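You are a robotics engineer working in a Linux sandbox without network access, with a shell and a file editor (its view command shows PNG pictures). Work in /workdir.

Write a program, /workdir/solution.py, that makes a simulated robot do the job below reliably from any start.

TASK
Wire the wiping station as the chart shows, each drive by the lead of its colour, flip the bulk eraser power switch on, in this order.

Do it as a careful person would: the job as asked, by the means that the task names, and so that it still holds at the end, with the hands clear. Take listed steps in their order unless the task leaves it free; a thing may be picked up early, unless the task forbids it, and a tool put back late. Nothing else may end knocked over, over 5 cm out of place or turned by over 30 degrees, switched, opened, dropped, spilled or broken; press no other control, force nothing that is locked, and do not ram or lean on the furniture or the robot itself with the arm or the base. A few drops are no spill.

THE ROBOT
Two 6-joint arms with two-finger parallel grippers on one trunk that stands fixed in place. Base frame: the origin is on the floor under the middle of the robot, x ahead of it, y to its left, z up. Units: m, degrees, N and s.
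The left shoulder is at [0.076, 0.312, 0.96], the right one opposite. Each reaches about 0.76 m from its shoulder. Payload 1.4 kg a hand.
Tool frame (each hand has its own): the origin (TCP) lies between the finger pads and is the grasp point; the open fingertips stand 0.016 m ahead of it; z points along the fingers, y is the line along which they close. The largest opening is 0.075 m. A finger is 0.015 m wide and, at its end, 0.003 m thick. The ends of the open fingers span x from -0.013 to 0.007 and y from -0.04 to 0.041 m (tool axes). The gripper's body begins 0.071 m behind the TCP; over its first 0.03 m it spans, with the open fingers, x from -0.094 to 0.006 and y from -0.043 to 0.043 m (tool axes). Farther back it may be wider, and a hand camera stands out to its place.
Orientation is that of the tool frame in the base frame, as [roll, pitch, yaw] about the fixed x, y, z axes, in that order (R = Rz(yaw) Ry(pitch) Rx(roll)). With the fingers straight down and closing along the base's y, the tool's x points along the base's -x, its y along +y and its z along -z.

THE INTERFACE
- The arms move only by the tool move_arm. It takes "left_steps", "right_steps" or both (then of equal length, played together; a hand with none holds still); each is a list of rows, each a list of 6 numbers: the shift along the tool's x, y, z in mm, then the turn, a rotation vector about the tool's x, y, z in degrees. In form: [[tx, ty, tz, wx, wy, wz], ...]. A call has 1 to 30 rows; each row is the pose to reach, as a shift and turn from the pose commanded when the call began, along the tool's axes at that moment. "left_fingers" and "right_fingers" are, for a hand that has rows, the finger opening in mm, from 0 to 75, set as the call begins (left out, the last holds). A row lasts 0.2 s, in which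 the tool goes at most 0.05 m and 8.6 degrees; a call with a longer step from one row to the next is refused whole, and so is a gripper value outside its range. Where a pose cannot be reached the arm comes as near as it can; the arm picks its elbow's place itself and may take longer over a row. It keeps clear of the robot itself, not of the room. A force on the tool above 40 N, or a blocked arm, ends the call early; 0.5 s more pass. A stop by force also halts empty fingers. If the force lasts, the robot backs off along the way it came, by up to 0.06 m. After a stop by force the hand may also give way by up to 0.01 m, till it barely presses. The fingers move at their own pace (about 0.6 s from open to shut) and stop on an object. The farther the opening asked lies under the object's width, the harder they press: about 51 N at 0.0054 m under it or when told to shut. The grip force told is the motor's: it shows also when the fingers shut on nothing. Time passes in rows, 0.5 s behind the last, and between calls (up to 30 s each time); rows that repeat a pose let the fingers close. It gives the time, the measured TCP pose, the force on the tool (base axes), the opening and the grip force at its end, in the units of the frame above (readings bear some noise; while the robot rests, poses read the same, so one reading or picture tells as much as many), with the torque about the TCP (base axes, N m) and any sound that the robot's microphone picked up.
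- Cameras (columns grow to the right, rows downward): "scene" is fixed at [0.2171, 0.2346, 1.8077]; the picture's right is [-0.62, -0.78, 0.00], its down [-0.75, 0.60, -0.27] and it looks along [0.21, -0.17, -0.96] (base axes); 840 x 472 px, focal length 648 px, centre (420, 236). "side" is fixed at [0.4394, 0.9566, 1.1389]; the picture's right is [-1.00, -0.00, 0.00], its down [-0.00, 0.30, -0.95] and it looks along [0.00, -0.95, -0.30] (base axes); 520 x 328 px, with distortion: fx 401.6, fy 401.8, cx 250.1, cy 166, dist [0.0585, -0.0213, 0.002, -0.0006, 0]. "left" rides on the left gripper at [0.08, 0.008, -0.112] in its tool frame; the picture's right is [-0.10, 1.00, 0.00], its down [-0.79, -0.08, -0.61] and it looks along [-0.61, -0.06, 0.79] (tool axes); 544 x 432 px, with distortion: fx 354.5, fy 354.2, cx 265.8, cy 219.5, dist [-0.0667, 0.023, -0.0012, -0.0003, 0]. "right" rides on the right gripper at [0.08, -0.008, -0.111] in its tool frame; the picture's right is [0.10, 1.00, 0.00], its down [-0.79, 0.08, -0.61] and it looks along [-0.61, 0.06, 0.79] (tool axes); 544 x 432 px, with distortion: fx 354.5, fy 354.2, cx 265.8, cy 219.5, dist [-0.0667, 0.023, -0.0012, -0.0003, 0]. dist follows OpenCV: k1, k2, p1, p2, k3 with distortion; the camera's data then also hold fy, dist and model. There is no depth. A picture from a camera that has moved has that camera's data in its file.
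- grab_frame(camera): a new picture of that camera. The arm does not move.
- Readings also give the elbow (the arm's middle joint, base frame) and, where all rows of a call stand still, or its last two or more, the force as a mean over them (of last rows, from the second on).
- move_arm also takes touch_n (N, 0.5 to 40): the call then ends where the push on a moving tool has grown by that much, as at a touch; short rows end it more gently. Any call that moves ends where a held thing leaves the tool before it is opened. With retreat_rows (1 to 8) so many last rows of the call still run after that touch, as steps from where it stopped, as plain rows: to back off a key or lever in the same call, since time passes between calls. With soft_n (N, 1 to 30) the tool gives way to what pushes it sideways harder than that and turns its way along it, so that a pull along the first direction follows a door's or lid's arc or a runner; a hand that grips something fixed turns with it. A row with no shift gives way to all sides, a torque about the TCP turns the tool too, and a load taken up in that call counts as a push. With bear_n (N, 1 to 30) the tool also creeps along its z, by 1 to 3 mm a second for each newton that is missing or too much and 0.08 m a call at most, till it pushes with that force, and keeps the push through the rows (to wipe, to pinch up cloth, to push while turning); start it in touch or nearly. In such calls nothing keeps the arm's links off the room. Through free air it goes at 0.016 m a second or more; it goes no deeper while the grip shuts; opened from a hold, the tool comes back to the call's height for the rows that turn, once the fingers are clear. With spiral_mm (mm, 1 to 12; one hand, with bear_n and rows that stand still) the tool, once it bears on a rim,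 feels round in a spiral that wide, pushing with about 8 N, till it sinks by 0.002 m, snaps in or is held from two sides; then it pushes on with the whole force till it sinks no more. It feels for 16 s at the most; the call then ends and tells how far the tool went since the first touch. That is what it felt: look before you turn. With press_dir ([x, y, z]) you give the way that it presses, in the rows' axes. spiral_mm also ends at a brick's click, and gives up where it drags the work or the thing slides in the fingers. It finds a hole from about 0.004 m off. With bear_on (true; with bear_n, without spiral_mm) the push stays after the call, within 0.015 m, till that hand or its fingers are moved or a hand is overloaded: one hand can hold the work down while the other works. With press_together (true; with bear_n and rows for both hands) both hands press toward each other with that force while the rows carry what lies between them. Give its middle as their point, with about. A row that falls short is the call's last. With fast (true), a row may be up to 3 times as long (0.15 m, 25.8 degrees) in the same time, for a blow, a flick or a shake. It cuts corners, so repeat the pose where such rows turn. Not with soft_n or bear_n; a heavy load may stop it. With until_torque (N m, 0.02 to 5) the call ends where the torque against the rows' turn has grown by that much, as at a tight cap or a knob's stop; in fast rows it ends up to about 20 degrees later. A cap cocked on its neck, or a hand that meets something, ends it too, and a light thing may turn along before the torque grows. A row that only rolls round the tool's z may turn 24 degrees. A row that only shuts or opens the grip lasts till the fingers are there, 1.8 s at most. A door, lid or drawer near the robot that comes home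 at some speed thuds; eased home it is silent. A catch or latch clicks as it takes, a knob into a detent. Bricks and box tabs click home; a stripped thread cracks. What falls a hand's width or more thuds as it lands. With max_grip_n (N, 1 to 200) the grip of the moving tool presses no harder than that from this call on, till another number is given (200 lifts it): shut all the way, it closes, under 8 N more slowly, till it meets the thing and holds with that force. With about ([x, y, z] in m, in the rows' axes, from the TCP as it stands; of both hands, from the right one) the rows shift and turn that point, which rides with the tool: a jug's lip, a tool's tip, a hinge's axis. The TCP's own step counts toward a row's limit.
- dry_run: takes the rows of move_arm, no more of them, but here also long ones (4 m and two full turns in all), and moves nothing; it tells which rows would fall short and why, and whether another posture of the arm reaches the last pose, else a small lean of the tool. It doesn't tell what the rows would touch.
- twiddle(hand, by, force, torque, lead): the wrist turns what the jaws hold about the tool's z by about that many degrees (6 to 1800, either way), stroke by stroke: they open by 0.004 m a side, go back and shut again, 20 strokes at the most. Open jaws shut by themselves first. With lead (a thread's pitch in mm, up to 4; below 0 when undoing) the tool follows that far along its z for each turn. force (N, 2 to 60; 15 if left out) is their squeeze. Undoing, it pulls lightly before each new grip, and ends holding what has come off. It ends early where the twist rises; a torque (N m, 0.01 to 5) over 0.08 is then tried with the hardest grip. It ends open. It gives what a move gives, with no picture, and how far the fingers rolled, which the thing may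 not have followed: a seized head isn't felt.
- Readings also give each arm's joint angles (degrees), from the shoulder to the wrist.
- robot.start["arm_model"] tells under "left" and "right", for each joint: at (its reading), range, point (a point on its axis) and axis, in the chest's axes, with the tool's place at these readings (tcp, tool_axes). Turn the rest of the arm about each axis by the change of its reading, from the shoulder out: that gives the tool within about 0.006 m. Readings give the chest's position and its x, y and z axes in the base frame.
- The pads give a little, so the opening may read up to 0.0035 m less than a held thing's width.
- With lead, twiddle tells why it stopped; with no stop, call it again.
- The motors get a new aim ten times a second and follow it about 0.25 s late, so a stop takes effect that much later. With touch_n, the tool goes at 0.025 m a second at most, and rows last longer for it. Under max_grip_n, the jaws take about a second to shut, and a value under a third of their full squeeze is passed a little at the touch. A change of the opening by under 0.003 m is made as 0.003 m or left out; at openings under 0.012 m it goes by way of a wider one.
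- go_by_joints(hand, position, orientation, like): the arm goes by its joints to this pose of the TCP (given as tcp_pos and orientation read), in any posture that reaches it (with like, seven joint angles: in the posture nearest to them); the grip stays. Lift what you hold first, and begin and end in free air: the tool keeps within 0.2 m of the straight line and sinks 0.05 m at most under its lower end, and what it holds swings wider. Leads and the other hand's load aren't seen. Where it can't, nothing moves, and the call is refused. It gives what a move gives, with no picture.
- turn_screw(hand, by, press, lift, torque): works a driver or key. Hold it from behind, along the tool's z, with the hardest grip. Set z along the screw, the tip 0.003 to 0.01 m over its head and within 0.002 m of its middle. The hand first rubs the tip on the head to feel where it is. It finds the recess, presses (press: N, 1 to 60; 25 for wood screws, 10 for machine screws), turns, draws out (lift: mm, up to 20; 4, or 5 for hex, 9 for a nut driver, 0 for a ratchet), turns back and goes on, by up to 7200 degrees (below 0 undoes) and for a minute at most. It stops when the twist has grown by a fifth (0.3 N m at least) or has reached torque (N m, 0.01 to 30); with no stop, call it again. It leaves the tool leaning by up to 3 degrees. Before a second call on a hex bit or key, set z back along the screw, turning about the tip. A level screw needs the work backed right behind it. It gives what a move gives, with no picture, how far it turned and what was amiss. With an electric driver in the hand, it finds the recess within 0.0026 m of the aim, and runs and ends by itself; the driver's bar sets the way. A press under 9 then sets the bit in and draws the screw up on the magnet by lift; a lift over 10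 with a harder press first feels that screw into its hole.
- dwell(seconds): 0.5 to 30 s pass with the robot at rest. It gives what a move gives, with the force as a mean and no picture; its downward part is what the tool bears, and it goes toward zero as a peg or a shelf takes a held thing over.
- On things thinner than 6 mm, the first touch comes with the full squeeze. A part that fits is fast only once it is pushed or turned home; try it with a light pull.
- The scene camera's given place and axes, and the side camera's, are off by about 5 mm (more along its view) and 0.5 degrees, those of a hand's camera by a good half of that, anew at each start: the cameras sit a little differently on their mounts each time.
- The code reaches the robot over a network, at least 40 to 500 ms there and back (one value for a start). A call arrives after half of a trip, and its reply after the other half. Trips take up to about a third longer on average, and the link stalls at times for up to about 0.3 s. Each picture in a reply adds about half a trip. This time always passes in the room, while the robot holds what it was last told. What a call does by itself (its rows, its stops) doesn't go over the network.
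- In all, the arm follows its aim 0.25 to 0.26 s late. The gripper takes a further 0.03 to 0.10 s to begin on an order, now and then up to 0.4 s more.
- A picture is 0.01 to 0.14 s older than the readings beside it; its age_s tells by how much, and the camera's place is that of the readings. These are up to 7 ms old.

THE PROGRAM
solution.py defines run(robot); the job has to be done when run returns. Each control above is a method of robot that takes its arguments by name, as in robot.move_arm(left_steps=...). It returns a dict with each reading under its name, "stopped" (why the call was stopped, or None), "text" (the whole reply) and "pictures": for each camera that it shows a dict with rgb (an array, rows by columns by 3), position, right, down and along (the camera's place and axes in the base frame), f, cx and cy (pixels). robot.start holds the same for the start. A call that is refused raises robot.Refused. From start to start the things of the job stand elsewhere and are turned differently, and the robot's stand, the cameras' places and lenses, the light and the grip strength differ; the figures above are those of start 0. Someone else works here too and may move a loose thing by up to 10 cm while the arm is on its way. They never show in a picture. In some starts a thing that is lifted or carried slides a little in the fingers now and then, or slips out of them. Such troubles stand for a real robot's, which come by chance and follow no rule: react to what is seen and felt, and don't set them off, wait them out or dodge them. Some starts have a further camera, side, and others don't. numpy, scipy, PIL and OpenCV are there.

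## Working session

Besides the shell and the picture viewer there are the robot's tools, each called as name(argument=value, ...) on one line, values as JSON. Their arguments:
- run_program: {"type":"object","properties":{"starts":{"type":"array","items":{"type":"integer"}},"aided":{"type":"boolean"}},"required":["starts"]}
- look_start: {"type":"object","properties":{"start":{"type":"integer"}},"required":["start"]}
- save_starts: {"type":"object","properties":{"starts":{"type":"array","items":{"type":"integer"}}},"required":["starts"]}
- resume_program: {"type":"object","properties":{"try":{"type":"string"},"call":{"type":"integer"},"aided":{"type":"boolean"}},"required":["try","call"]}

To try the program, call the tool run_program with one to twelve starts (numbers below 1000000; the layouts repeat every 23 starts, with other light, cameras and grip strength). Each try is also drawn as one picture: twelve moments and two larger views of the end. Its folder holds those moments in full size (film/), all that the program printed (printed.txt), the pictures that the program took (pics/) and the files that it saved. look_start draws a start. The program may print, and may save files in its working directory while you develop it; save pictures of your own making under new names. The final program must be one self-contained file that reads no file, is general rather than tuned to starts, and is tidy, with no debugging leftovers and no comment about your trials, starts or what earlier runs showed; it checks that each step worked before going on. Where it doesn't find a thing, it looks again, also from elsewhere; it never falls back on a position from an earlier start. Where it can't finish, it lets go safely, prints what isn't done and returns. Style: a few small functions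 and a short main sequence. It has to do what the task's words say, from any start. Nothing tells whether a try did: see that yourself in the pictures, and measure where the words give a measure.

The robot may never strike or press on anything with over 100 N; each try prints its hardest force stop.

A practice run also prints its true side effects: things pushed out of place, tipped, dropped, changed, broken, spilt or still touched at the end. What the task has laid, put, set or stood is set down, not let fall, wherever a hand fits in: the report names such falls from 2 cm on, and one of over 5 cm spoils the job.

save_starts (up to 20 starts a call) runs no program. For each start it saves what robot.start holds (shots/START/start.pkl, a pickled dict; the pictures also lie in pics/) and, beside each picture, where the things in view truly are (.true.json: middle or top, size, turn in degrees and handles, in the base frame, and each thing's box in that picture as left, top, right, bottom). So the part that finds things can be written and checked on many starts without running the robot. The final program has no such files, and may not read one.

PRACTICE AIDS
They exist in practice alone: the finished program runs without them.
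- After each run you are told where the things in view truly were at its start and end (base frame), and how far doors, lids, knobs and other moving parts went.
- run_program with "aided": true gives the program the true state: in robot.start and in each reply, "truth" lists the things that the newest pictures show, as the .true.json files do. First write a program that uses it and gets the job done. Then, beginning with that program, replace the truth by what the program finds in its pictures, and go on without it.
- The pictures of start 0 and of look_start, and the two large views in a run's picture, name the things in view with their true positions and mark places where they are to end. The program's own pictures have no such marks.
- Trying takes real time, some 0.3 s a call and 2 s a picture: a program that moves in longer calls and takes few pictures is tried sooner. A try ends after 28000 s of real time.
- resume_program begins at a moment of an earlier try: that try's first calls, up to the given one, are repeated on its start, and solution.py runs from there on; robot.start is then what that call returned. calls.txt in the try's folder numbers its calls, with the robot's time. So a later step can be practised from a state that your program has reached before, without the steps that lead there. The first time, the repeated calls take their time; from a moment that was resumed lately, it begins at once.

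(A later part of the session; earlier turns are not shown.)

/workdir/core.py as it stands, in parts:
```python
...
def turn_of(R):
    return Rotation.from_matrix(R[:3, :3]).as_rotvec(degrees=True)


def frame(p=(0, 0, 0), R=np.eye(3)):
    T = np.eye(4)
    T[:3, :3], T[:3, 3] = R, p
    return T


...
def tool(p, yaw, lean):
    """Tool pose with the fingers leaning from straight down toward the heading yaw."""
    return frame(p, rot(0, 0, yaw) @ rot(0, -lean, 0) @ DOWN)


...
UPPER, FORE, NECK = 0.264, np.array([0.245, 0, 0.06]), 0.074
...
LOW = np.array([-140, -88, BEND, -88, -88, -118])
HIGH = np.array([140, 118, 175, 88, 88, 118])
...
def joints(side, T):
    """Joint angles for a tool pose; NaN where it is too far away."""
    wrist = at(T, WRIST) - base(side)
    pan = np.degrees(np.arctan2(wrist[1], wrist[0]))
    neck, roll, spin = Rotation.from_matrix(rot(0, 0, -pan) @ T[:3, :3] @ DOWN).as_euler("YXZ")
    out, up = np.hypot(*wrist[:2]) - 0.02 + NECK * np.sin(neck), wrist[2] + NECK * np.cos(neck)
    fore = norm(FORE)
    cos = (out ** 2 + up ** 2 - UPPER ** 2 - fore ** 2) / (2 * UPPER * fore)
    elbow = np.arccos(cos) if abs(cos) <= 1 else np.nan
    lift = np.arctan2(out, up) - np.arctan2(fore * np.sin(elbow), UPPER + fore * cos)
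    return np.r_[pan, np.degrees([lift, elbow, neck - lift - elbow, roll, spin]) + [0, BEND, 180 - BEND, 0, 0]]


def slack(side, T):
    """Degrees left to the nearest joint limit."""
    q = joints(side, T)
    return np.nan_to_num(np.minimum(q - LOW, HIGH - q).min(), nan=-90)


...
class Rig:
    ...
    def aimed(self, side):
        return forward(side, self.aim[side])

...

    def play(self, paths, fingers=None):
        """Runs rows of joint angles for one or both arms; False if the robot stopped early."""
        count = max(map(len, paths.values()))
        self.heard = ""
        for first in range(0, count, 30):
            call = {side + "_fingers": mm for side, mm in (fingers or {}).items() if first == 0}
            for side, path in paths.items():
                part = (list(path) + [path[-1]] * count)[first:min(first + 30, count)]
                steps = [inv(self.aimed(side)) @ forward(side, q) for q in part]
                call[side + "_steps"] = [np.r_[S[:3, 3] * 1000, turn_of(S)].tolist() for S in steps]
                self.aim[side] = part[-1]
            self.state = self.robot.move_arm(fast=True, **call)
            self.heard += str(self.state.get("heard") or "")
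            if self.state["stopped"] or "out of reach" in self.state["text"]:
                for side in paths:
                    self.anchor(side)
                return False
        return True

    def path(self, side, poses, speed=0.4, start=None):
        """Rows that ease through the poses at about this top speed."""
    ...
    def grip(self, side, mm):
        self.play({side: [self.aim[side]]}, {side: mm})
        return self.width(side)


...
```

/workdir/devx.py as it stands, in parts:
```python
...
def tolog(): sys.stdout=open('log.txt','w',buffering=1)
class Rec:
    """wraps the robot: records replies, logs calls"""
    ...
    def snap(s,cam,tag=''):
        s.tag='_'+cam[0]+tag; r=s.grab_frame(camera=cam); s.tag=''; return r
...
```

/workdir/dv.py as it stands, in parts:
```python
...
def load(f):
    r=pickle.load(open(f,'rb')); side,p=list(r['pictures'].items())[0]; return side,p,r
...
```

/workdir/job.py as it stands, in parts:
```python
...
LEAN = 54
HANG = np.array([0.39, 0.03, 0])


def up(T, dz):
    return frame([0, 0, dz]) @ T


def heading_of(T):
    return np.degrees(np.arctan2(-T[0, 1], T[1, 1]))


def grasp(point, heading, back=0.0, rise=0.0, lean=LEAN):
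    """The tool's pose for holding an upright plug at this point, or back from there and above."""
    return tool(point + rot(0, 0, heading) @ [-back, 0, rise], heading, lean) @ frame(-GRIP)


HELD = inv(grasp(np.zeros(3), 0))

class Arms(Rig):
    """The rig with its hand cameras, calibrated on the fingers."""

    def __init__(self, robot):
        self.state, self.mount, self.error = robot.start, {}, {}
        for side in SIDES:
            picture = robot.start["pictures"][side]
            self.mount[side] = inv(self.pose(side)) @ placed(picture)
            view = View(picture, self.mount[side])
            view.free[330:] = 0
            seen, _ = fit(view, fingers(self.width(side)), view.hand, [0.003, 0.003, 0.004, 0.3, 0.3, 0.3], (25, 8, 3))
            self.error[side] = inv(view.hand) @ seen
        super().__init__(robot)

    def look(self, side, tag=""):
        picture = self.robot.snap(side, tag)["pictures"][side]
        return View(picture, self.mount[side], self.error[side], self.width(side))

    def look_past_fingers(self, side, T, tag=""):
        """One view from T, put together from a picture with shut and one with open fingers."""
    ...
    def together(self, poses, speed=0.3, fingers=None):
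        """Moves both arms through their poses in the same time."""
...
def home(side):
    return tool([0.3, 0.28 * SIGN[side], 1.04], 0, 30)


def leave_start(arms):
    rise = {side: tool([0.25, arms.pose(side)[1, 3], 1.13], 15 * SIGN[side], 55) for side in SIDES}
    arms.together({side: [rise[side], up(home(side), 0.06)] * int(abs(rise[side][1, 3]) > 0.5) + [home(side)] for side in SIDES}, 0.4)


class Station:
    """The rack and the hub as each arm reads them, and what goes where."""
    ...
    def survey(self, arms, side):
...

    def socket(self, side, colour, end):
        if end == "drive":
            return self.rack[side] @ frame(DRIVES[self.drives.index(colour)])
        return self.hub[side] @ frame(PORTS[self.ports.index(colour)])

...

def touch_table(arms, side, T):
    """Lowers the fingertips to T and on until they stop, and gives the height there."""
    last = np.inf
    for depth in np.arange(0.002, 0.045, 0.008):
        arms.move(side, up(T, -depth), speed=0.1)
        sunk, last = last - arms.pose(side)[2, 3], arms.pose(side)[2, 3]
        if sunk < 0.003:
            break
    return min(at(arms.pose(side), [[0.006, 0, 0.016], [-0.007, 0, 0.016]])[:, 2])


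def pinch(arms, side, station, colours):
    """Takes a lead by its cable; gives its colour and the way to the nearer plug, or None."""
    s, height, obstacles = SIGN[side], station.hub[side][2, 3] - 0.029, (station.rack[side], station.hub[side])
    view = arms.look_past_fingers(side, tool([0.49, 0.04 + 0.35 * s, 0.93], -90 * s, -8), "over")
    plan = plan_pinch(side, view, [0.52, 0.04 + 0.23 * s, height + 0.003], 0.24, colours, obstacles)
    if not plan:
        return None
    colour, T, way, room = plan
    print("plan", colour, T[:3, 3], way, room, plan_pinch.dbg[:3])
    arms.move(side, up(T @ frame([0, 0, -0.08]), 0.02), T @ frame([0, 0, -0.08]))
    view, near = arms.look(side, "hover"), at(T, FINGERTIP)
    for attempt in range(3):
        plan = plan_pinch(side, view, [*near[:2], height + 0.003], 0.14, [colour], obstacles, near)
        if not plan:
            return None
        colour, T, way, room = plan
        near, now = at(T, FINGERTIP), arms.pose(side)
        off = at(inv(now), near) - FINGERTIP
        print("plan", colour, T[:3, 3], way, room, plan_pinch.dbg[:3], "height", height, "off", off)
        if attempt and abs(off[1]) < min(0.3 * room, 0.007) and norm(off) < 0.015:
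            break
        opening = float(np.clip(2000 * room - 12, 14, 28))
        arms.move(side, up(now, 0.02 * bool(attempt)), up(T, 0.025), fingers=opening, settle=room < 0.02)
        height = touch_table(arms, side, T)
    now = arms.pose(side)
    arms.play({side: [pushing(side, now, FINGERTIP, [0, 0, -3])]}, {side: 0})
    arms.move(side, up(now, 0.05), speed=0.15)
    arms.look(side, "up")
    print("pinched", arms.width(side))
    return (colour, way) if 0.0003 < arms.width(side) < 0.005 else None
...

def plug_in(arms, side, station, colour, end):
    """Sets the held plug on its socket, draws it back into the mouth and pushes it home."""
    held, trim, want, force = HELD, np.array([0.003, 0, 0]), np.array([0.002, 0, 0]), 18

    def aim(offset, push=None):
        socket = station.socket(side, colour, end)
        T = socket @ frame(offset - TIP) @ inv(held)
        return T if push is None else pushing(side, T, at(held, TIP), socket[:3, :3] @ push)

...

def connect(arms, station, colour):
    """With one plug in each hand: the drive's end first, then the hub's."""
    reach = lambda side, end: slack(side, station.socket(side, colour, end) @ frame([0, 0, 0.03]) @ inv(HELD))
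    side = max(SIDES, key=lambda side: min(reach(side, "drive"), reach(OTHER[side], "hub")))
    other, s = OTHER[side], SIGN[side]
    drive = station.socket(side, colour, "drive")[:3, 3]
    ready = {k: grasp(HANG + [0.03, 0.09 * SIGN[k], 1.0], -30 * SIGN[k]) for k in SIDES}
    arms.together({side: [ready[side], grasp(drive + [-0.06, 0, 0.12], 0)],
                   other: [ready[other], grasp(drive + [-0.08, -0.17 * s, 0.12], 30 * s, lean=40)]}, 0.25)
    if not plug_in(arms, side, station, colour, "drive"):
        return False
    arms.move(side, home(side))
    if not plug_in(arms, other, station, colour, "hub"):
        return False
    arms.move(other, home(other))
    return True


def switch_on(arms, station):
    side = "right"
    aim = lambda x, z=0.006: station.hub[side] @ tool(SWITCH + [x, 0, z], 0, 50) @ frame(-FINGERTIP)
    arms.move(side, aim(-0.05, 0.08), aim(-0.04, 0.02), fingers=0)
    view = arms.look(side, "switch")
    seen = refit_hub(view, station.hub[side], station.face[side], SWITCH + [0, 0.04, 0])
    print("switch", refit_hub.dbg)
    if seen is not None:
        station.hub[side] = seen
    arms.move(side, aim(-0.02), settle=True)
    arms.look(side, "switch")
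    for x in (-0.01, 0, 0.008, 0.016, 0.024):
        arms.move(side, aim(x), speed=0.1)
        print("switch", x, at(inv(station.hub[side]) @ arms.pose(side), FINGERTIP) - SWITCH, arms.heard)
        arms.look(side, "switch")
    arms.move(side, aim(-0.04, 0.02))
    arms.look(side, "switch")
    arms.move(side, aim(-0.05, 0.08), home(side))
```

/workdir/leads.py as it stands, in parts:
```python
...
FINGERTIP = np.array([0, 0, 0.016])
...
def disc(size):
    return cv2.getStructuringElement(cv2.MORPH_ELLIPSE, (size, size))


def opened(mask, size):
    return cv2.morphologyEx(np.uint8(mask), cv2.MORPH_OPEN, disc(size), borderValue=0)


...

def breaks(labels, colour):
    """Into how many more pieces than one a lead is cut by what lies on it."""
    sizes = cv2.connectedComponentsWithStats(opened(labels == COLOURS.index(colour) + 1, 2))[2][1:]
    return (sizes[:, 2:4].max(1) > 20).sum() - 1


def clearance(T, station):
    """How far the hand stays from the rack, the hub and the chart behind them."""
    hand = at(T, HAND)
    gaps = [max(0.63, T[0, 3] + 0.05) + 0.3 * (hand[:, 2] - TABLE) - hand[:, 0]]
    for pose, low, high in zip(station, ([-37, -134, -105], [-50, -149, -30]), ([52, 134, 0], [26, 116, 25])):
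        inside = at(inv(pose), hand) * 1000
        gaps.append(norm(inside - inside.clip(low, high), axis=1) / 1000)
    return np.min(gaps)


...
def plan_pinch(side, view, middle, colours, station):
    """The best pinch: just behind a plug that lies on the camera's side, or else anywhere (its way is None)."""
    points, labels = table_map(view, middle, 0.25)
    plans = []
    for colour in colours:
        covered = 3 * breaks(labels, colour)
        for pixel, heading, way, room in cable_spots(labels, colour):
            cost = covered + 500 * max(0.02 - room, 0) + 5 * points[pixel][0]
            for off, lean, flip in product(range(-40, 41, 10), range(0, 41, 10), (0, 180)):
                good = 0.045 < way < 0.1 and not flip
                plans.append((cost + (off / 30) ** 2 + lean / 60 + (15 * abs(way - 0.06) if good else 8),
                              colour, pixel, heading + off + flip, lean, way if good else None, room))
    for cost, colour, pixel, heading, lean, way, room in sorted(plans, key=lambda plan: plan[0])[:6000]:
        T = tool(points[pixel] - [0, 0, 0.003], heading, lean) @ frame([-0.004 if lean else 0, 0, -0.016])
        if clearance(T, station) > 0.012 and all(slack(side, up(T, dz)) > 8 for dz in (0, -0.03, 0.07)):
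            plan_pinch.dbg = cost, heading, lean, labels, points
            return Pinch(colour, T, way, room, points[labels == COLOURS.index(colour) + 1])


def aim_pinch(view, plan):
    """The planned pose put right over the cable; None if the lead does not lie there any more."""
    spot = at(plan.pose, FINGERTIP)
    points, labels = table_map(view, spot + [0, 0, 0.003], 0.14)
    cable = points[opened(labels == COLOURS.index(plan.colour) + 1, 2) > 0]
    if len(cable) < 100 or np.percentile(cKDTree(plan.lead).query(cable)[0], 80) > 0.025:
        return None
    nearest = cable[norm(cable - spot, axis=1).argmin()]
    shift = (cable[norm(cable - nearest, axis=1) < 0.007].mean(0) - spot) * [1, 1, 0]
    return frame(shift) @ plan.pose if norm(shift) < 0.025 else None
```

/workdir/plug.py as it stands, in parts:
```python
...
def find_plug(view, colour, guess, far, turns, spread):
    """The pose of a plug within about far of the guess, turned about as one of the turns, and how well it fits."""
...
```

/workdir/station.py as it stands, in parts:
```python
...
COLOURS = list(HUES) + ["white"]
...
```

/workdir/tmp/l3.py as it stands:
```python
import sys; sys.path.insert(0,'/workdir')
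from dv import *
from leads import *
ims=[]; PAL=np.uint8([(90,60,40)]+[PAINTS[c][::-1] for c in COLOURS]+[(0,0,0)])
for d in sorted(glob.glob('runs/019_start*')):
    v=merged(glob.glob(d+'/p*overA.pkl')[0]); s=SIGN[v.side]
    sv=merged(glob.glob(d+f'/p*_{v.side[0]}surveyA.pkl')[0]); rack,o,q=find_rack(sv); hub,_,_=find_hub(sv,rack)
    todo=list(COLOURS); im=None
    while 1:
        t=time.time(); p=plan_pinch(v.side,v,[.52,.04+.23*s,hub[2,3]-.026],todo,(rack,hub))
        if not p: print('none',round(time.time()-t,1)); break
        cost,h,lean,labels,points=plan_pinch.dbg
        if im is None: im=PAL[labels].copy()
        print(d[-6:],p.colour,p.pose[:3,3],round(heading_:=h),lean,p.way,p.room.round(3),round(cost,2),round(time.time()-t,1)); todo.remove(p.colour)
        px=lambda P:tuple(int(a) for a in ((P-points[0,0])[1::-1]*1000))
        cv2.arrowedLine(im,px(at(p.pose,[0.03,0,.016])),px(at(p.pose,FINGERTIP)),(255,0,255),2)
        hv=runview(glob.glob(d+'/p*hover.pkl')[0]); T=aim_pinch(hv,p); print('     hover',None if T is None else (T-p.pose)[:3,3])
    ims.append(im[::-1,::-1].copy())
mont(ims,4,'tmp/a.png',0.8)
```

View /workdir/tmp/a.png

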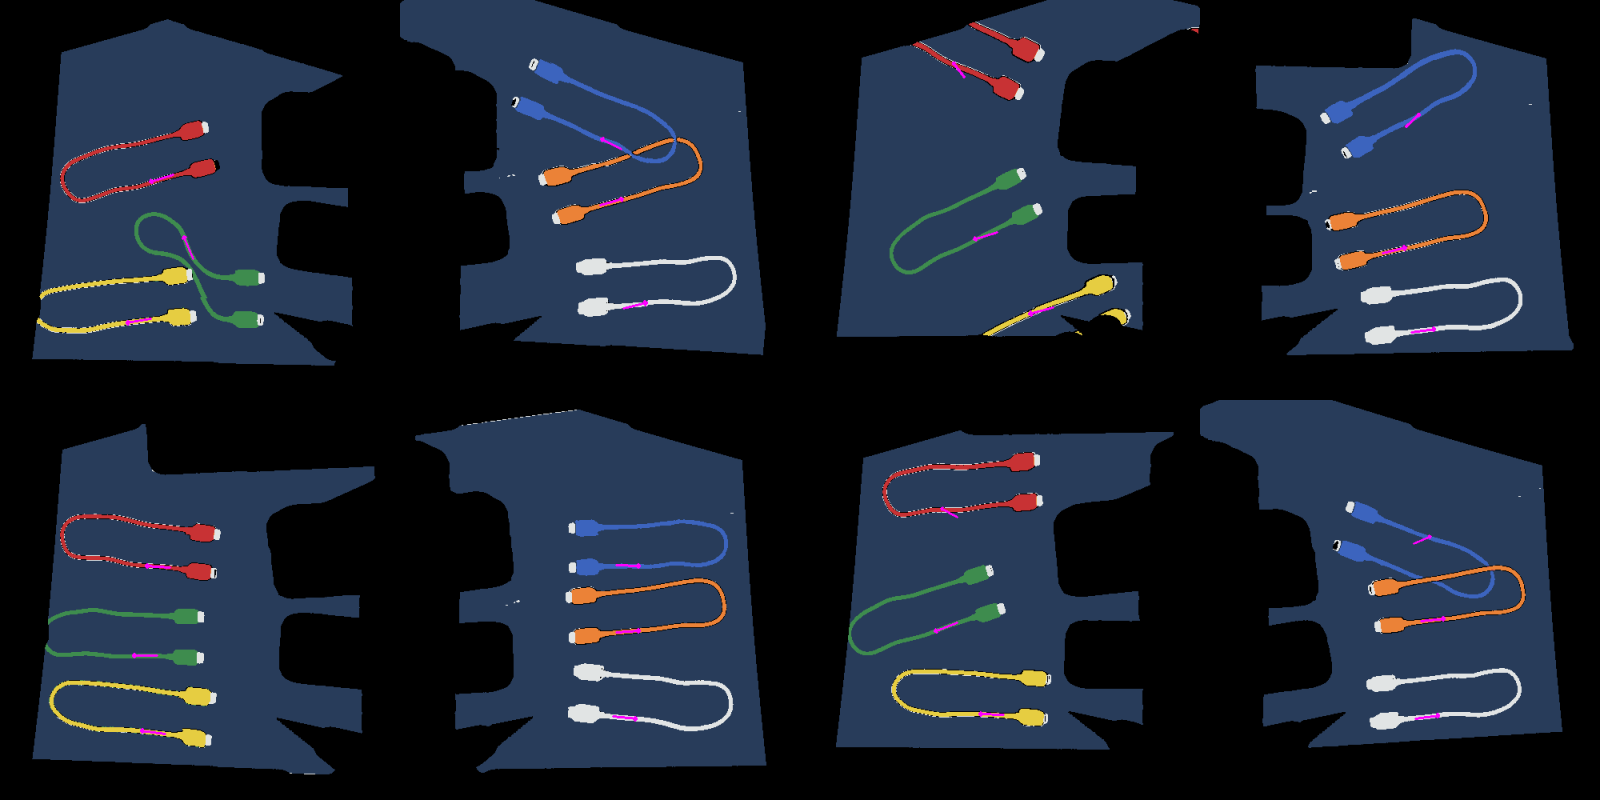

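```bash
cd /workdir && python3 - <<'E'
s=open('leads.py').read()
a=s.index('def breaks'); b=s.index('def clearance')
s=s[:a]+'''def breaks(labels, colour):
    """How often a lead is cut by what lies on it."""
    mask = opened(labels == COLOURS.index(colour) + 1, 2)
    pieces = cv2.connectedComponents(mask | cv2.dilate(opened(labels < 0, 15), disc(9)))[1]
    return (np.bincount(pieces[mask > 0], minlength=1) > 80).sum() - 1


'''+s[b:]
s=s.replace("covered = 3 * breaks","covered = 5 * breaks").replace("good = 0.045 < way < 0.1 and","good = 0.05 < way < 0.105 and").replace("15 * abs(way - 0.06)","20 * abs(way - 0.08)")
s=s.replace("cKDTree(plan.lead).query(cable)[0]","cKDTree(plan.lead[:, :2]).query(cable[:, :2])[0]")
open('leads.py','w').write(s)
s=open('job.py').read()
a=s.index('def up(T'); b=s.index('def heading_of'); s=s[:a]+s[b:]
s=s.replace("HANG = np.array([0.39, 0.03, 0])","HANG = np.array([0.395, 0.03, 0.875])")
s=s.replace('''class Arms(Rig):''','''class Slipped(Exception):
    pass


class Arms(Rig):''')
s=s.replace('''        self.state, self.mount, self.error = robot.start, {}, {}
''','''        self.state, self.mount, self.error, self.holds = robot.start, {}, {}, {}
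''')
s=s.replace('''    def look(self, side, tag=""):''','''    def play(self, paths, fingers=None):
        for side in fingers or {}:
            self.holds.pop(side, None)
        done = super().play(paths, fingers)
        for side, thing in list(self.holds.items()):
            if self.width(side) < {"cable": 0.0003, "plug": 0.013}[thing]:
                del self.holds[side]
                raise Slipped
        return done

    def wait(self, seconds):
        self.state = self.robot.dwell(seconds=seconds)

    def look(self, side, tag=""):''')
a=s.index('def touch_table'); b=s.index('def plug_in')
s=s[:a]+'''def touch_table(arms, side, T):
    """Lowers the fingertips to T and on until the table holds them back, and gives its height."""
    for depth in (0.028, 0.04, 0.052):
        arms.move(side, up(T, -depth), speed=0.1)
        if arms.pose(side)[2, 3] - arms.aimed(side)[2, 3] > 0.021:
            break
    return min(at(arms.pose(side), [[0.006, 0, 0.016], [-0.007, 0, 0.016]])[:, 2])


def pinch(arms, side, plan):
    """Takes a lead by its cable and lifts it a little."""
    opening, trim = float(np.clip(2000 * plan.room - 18, 14, 36)), np.zeros(3)
    arms.move(side, up(plan.pose, 0.15 - 0.002 * lean_of(plan.pose)), up(plan.pose, 0.07), fingers=75)
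    view = arms.look(side, "hover")
    T = aim_pinch(view, plan)
    for attempt in range(3):
        if T is None:
            break
        arms.move(side, frame(trim) @ up(T, 0.03), fingers=opening, settle=plan.room < 0.02)
        height, now = touch_table(arms, side, frame(trim) @ T), arms.pose(side)
        T = aim_pinch(view, plan._replace(pose=up(T, height - at(T, FINGERTIP)[2])))
        if T is None:
            break
        off = at(inv(now), T[:3, 3])
        print("  touch", round(height, 4), "off", off, opening)
        if abs(off[1]) * 1000 > max(opening / 2 - 7, 3) and attempt < 2:
            trim += now[:3, 1] * off[1] * [0.8, 0.8, 0]
            arms.move(side, up(now, 0.02))
            continue
        arms.play({side: [joints(side, up(arms.aimed(side), -0.008))] * 3}, {side: 0})
        arms.move(side, up(now, 0.06), speed=0.15)
        print("  pinched", arms.width(side))
        arms.look(side, "up")
        if 0.0003 < arms.width(side) < 0.0045:
            arms.holds[side] = "cable"
            return True
        arms.move(side, up(now, 0.01))
        arms.grip(side, opening)
        break
    arms.move(side, up(plan.pose, 0.07))
    return False


def lay_down(arms, side, station):
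    """Lays what a hand holds on the table at its side."""
    s, height = SIGN[side], station.table(side)
    high = tool([0.43, 0.04 + 0.33 * s, min(arms.aimed(side)[2, 3], 1.1)], 0, max(lean_of(arms.aimed(side)), 10))
    arms.move(side, high, tool([0.44, 0.04 + 0.26 * s, height + 0.024], 0, 20), speed=0.2)
    arms.grip(side, 40)
    arms.move(side, up(arms.aimed(side), 0.1))


def pick_lead(arms, station, colours, sides):
    """Looks over the table until a hand has pinched one of these leads behind a plug; gives the hand and the pinch."""
    for x, y in ((0.49, 0.35), (0.42, 0.2), (0.55, 0.33)):
        for side in list(sides):
            s = SIGN[side]
            for attempt in range(4):
                view = arms.look_past_fingers(side, tool([x, 0.04 + y * s, 0.93], -90 * s, -8), "over")
                middle = [x + 0.03, 0.04 + (y - 0.12) * s, station.table(side) + 0.003]
                plan = plan_pinch(side, view, middle, colours, (station.rack[side], station.hub[side]))
                if not plan:
                    sides.reverse()
                    break
                print("plan", side, plan.colour, plan.pose[:3, 3], plan.way, plan.room, plan_pinch.dbg[:3])
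                if pinch(arms, side, plan):
                    if plan.way:
                        return side, plan
                    lay_down(arms, side, station)
                arms.move(side, tool([0.45, 0.04 + y * s, 0.93], 0, 0))
            arms.move(side, home(side))
    return None, None


def find_hanging(view, colour, guess, far):
    """A hanging plug within far of the guess; the surer the guess, the less its tilt is doubted."""
    ray = (guess[:3, 3] - view.eye[:3, 3]) * [1, 1, 0]
    ray /= norm(ray)
    rolls = np.degrees(np.cross([0, 0, 1], guess[:3, 2]) @ ray) + np.array([-6, 0, 6] if far < 0.03 else [-14, -7, 0, 7, 14])
    turns = [rot(ray * roll) @ rot(0, 0, yaw) for roll in rolls for yaw in range(0, 180, 30)]
    return find_plug(view, colour, frame(guess[:3, 3]), far, turns, [0.008] * 3 + [5, 5, 15])


def find_held(view, colour, held):
    turns = [rot(0, pitch, 0) for pitch in (-14, -7, 0, 7, 14)]
    pose, quality = find_plug(view, colour, view.hand @ held, 0.012, turns, [0.005, 0.001, 0.004, 0.5, 4, 0.5])
    return inv(view.hand) @ pose, quality


def watching(point, heading, near=False):
    return grasp(point, heading, *((0.04, 0.06) if near else (0.09, 0.09)), 45)


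def facing(side, plug):
    """The heading, of the two, at which this hand takes the plug by its narrow sides."""
    return (heading_of(plug) + 55 * SIGN[side] + 90) % 180 - 90 - 55 * SIGN[side]


def present(arms, side, plug):
    """Turns and shifts the other hand if this one cannot take the plug that hangs from it; gives the plug's new pose."""
    other, s = OTHER[side], SIGN[side]
    if abs(facing(side, plug) + 50 * s) < 50 and norm(plug[:3, 3] - HANG) < 0.055:
        return plug
    moves = [frame(HANG, rot(0, 0, turn)) @ frame(-plug[:3, 3]) for turn in range(-80, 81, 5)]
    cost = lambda M: (max(10 - slack(other, M @ arms.aimed(other)), 0) * 1e3 + (facing(side, M @ plug) + 55 * s) ** 2
                      + (heading_of(M @ arms.aimed(other)) - 50 * s) ** 2)
    move = min(moves, key=cost)
    print("  present", turn_of(move), HANG - plug[:3, 3])
    arms.together({other: [move @ arms.aimed(other)], side: [watching(HANG, facing(side, move @ plug))]}, 0.15)
    arms.wait(1.5)
    return move @ plug


def catch(arms, side, colour, lean):
    """Takes the plug that hangs from the other hand."""
    plug, near, heading = frame(HANG), False, -60 * SIGN[side]
    arms.move(side, watching(HANG, heading), fingers=75)
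    arms.wait(1.5)
    for step in range(12):
        seen, quality = find_hanging(arms.look(side, "hang"), colour, plug, 0.02 if near else 0.07)
        print("  hang", seen[:3, 3], round(facing(side, seen)), np.round(find_plug.dbg, 2), arms.robot.near(colour, seen))
        if quality < 1.4:
            near, plug = False, frame(plug[:3, 3] if near else HANG + rot(0, 0, heading) @ SEARCH[step % len(SEARCH)])
            arms.move(side, watching(plug[:3, 3], heading))
            continue
        steady = near and norm(seen[:3, 3] - plug[:3, 3]) < 0.005 and abs(facing(side, seen) - heading) < 10
        plug = present(arms, side, seen)
        point, near, heading = plug[:3, 3], plug is seen, facing(side, plug)
        if not (steady and near):
            turn = np.linspace(heading_of(arms.aimed(side)), heading, 5)[1:]
            arms.move(side, *[watching(point, h, near) for h in turn])
            continue
        arms.move(side, grasp(point, heading, 0, 0.002, lean), fingers=50, speed=0.2, settle=True)
        width = arms.grip(side, 0)
        view = arms.look(side, "held")
        held, quality = find_held(view, colour, HELD)
        change = inv(HELD) @ held
        print("CAUGHT", width, change[:3, 3] * 1000, turn_of(change), np.round(find_plug.dbg, 2), arms.robot.near(colour, view.hand @ held))
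        if 0.015 < width < 0.0165:
            arms.holds[side] = "plug"
            return True
        arms.grip(side, 60)
        arms.move(side, watching(point, heading, True), fingers=75)
    return False


def raised(side):
    """The pose in which the other end of a lead, held by a plug, hangs ready."""
    return grasp(HANG + [-0.012, 0.035 * SIGN[side], 0.27], -70 * SIGN[side], lean=52)


def take_first(arms, side, plan):
    """From a pinched cable to the far plug in the other hand, with the near plug hanging from it."""
    other, s = OTHER[side], SIGN[side]
    place = lambda x, y, z, yaw, lean: tool(HANG + [x, y * s, z], yaw * s, lean)
    arms.move(side, tool([0.45, arms.aimed(side)[1, 3], 0.95], 0.6 * heading_of(plan.pose), 15), speed=0.3)
    top = 0.3 - plan.way
    arms.together({side: [place(0.01, 0.24, top, -10, 50), place(-0.035, 0.045, top, -50, 60)], other: [watching(HANG, 60 * s)]}, 0.25)
    if not catch(arms, other, plan.colour, LEAN):
        return False
    arms.together({side: [place(0, 0.11, 0.15, -60, 60), place(-0.008, 0.012, plan.way - 0.005, -60, 78)],
                   other: [place(0, -0.08, 0.13, 70, 54), raised(other)]}, 0.2)
    arms.look(side, "swapped")
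    arms.grip(side, 75)
    return True


'''+s[b:]
s=s.replace('''def grasp(point''','''def lean_of(T):
    return np.degrees(np.arccos(-T[2, 2]))


def grasp(point''')
s=s.replace("HANG = np.array([0.395, 0.03, 0.875])","HANG = np.array([0.395, 0.03, 0.875])\nSEARCH = np.array([[0, 0, 0], [0, 0.04, 0], [0, -0.04, 0], [0, 0, 0.05], [0, 0, -0.04]])")
s=s.replace('''    def socket(self''','''    def table(self, side):
        return self.hub[side][2, 3] - 0.029

    def socket(self''')
a=s.index('def connect'); b=s.index('def switch_on')
s=s[:a]+'''def drive_hand(station, colour):
    """The hand that takes a lead's end to its drive, so that both ends are in easy reach."""
    reach = lambda side, end: slack(side, station.socket(side, colour, end) @ frame([0, 0, 0.03]) @ inv(HELD))
    return max(SIDES, key=lambda side: min(reach(side, "drive"), reach(OTHER[side], "hub")))


def connect(arms, station, colour):
    """With one plug in each hand: the drive's end first, then the hub's."""
    side = drive_hand(station, colour)
    other, s = OTHER[side], SIGN[side]
    drive = station.socket(side, colour, "drive")[:3, 3]
    ready = {k: grasp(HANG + [0.02, 0.09 * SIGN[k], 0.14], -30 * SIGN[k]) for k in SIDES}
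    arms.together({side: [ready[side], grasp(drive + [-0.05, 0, 0.13], 0)],
                   other: [ready[other], grasp(drive + [-0.08, -0.17 * s, 0.14], 30 * s, lean=40)]}, 0.25)
    if not plug_in(arms, side, station, colour, "drive"):
        return False
    arms.move(side, home(side))
    if not plug_in(arms, other, station, colour, "hub"):
        return False
    arms.move(other, home(other))
    return True


'''+s[b:]
open('job.py','w').write(s)
E
cat > solution.py <<'E'
import sys
sys.path.insert(0,'/workdir')
from job import *
from devx import *
def run(robot):
    import os; n=int(os.getcwd().split('start')[-1])
    tolog(); rb=Rec(robot); arms=Arms(rb); leave_start(arms); st=Station()
    for side in SIDES: st.survey(arms,side)
    todo=list(COLOURS); sides=list(SIDES[::1-2*(n%2)])
    while arms.state['t']<170:
        side,plan=pick_lead(arms,st,todo,sides)
        if not take_first(arms,side,plan): return
        rb.check('first',arms,st,plan.colour,side)
        if not catch(arms,side,plan.colour,LEAN): return
        rb.check('both',arms,st,plan.colour,side)
        if not connect(arms,st,plan.colour): return
        todo.remove(plan.colour); rb.snap('scene','done'); rb.check('done',arms,st,plan.colour,side)
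    switch_on(arms,st)
E
cat >> devx.py <<'E'
    def check(s,name,arms,*rest):
        print('CHECK',name,s.n); pickle.dump(({k:v for k,v in arms.__dict__.items() if k not in('robot','state')},rest),open(f'c{s.n:03d}_{name}.pkl','wb'))
def restore(cls,rb,f):
    d,rest=pickle.load(open(f,'rb')); a=cls.__new__(cls); a.__dict__.update(d); a.robot=rb; a.state=rb.start; return (a,*rest)
E
cat tmp/fake.py | head -40
```

```text
"""kinematic dry run of solution.py with canned pictures: catches exceptions only"""
import sys,os; sys.path.insert(0,'/workdir')
import ast; ast.parse(open('/workdir/solution.py').read()); import solution; print('imports ok')
```

```bash
cd /workdir && python3 - <<'E'
s=open('core.py').read()
s=s.replace('"""Joint angles for a tool pose; NaN where it is too far away."""','"""Joint angles for a tool pose; where it is too far away, those of the stretched arm."""')
s=s.replace('''    cos = (out ** 2 + up ** 2 - UPPER ** 2 - fore ** 2) / (2 * UPPER * fore)
    elbow = np.arccos(cos) if abs(cos) <= 1 else np.nan
    lift = np.arctan2(out, up)''','''    cos = np.clip((out ** 2 + high ** 2 - UPPER ** 2 - fore ** 2) / (2 * UPPER * fore), -1, 0.997)
    elbow = np.arccos(cos)
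    lift = np.arctan2(out, high)''').replace("    out, up = np.hypot","    out, high = np.hypot")
s=s.replace("return np.nan_to_num(np.minimum(q - LOW, HIGH - q).min(), nan=-90)","return np.minimum(q - LOW, HIGH - q).min()")
s=s.replace("part = (list(path) + [path[-1]] * count)[first:min(first + 30, count)]","part = np.clip(list(path) + [path[-1]] * count, LOW + [1, 1, 3, 1, 1, 1], HIGH - 1)[first:min(first + 30, count)]")
open('core.py','w').write(s)
s=open('job.py').read()
s=s.replace("arms.move(side, up(plan.pose, 0.15 - 0.002 * lean_of(plan.pose)), up(plan.pose, 0.07), fingers=75)","arms.move(side, up(plan.pose, 0.07), fingers=75)")
open('job.py','w').write(s)
E
TMAX=900 python3 tmp/fake.py 4 2>&1 | grep -v 'hang\|refit\|miss\|CHECK\|touch\|pinched\|CAUGHT\|#\|survey' | cut -c1-170
```

```text
chart ['yellow', 'blue', 'red', 'orange', 'green', 'white']
plan left yellow [0.359  0.36   0.7518] 0.07800000000000004 0.04 (np.float64(1.834999999999999), np.float64(86.4840809461565), 0)
  present [ 0.  0. 30.] [-0.0035 -0.0082 -0.0033]
  present [ 0.  0. 15.] [-0.0091 -0.0045  0.0054]
PUSH drive 0 snap
PUSH hub 0 snap
plan left green [0.451  0.373  0.7518] 0.07800000000000004 0.03225137781518927 (np.float64(2.294999999999999), np.float64(88.5645281439769), 0)
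PUSH drive 0 snap
PUSH hub 0 snap
plan left red [0.566  0.356  0.7518] 0.08000000000000004 0.04 (np.float64(2.941111111111112), np.float64(90.40310968154657), 0)
PUSH drive 0 snap
PUSH hub 0 snap
plan right orange [ 0.483  -0.257   0.7548] 0.07600000000000004 0.04 (np.float64(2.494999999999999), np.float64(-83.03257652257695), 0)
  present [ 0.  0. 40.] [0.0271 0.0189 0.0017]
  present [  0.   0. -15.] [-0.0021 -0.0022 -0.0212]
PUSH drive 0 snap
PUSH hub 0 snap
plan right blue [ 0.561  -0.26    0.7548] 0.08000000000000004 0.021654494744036 (np.float64(2.8050000000000006), np.float64(-83.1549456782479), 0)
  present [  0.   0. -30.] [ 0.0038 -0.0204 -0.0065]
  present [  0.   0. -10.] [ 0.0051  0.0165 -0.0017]
  present [0. 0. 0.] [0. 0. 0.]
  present [0. 0. 0.] [0. 0. 0.]
  present [0. 0. 0.] [0. 0. 0.]
  present [0. 0. 0.] [0. 0. 0.]
  present [0. 0. 0.] [0. 0. 0.]
  present [0. 0. 0.] [0. 0. 0.]
  present [0. 0. 0.] [0. 0. 0.]
  present [0. 0. 0.] [0. 0. 0.]
  present [0. 0. 0.] [0. 0. 0.]
  present [0. 0. 0.] [0. 0. 0.]
  present [0. 0. 0.] [0. 0. 0.]
t 389.70000000000067
```

```bash
cd /workdir && python3 - <<'E'
s=open('job.py').read()
a=s.index('    if abs(facing(side, plug) + 50 * s) < 50'); b=s.index('    print("  present"')
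s=s[:a]+'''    moves = [frame(HANG, rot(0, 0, turn)) @ frame(-plug[:3, 3]) for turn in range(-90, 91, 5)]
    strain = lambda M: abs(facing(side, M @ plug) + 50 * s)
    move = min(moves, key=lambda M: max(strain(M), abs(heading_of(M @ arms.aimed(other)) - 45 * s)) + 0.3 * strain(M))
    if strain(np.eye(4)) < max(50, strain(move) + 12) and norm(plug[:3, 3] - HANG) < 0.055:
        return plug
'''+s[b:]
open('job.py','w').write(s)
E
TMAX=900 python3 tmp/fake.py 4 2>&1 | grep -v 'hang\|refit\|miss\|CHECK\|touch\|pinched\|CAUGHT\|#\|survey\|PUSH' | cut -c1-170
```

```text
chart ['yellow', 'blue', 'red', 'orange', 'green', 'white']
plan left yellow [0.359  0.36   0.7518] 0.07800000000000004 0.04 (np.float64(1.834999999999999), np.float64(86.4840809461565), 0)
  present [ 0.  0. 35.] [-0.0035 -0.0082 -0.0033]
  present [ 0.  0. 15.] [-0.0091 -0.0045  0.0054]
plan left green [0.451  0.373  0.7518] 0.07800000000000004 0.03225137781518927 (np.float64(2.294999999999999), np.float64(88.5645281439769), 0)
plan left red [0.566  0.356  0.7518] 0.08000000000000004 0.04 (np.float64(2.941111111111112), np.float64(90.40310968154657), 0)
plan right orange [ 0.483  -0.257   0.7548] 0.07600000000000004 0.04 (np.float64(2.494999999999999), np.float64(-83.03257652257695), 0)
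  present [ 0.  0. 40.] [0.0271 0.0189 0.0017]
  present [  0.   0. -20.] [-0.0021 -0.0022 -0.0212]
plan right blue [ 0.561  -0.26    0.7548] 0.08000000000000004 0.021654494744036 (np.float64(2.8050000000000006), np.float64(-83.1549456782479), 0)
  present [  0.   0. -30.] [ 0.0038 -0.0204 -0.0065]
  present [ 0.  0. 70.] [ 0.0051  0.0165 -0.0017]
plan right white [ 0.37   -0.26    0.7548] 0.07800000000000004 0.04 (np.float64(21.89), np.float64(-100.59611290846497), 0)
switch 0
switch -0.01 [-0.01   0.     0.006] 
switch 0 [0.    0.    0.006] 
switch 0.008 [0.008 0.    0.006] 
switch 0.016 [ 0.016 -0.     0.006] 
switch 0.024 [ 0.024 -0.     0.006] 
t 473.60000000000036
```

```bash
cd /workdir && sed -i 's/minlength=1) > 80)/minlength=1) > 170)/' leads.py && python3 tmp/l3.py | grep -v 'hover\|none' | awk '{printf "%s %s %s | ",$1,$2,$(NF-1)}'
```

```text
start0 yellow 1.86 | start0 red 2.68 | start0 green 2.73 | start1 white 1.97 | start1 blue 11.42 | start1 orange 12.67 | start2 yellow 2.04 | start2 green 2.3 | start2 red 5.16 | start3 white 1.89 | start3 orange 2.33 | start3 blue 3.83 | start4 yellow 1.79 | start4 green 2.29 | start4 red 2.9 | start5 white 1.85 | start5 orange 2.46 | start5 blue 2.82 | start6 yellow 1.93 | start6 green 2.38 | start6 red 5.15 | start7 white 1.89 | start7 orange 2.53 | start7 blue 15.45 | 
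```

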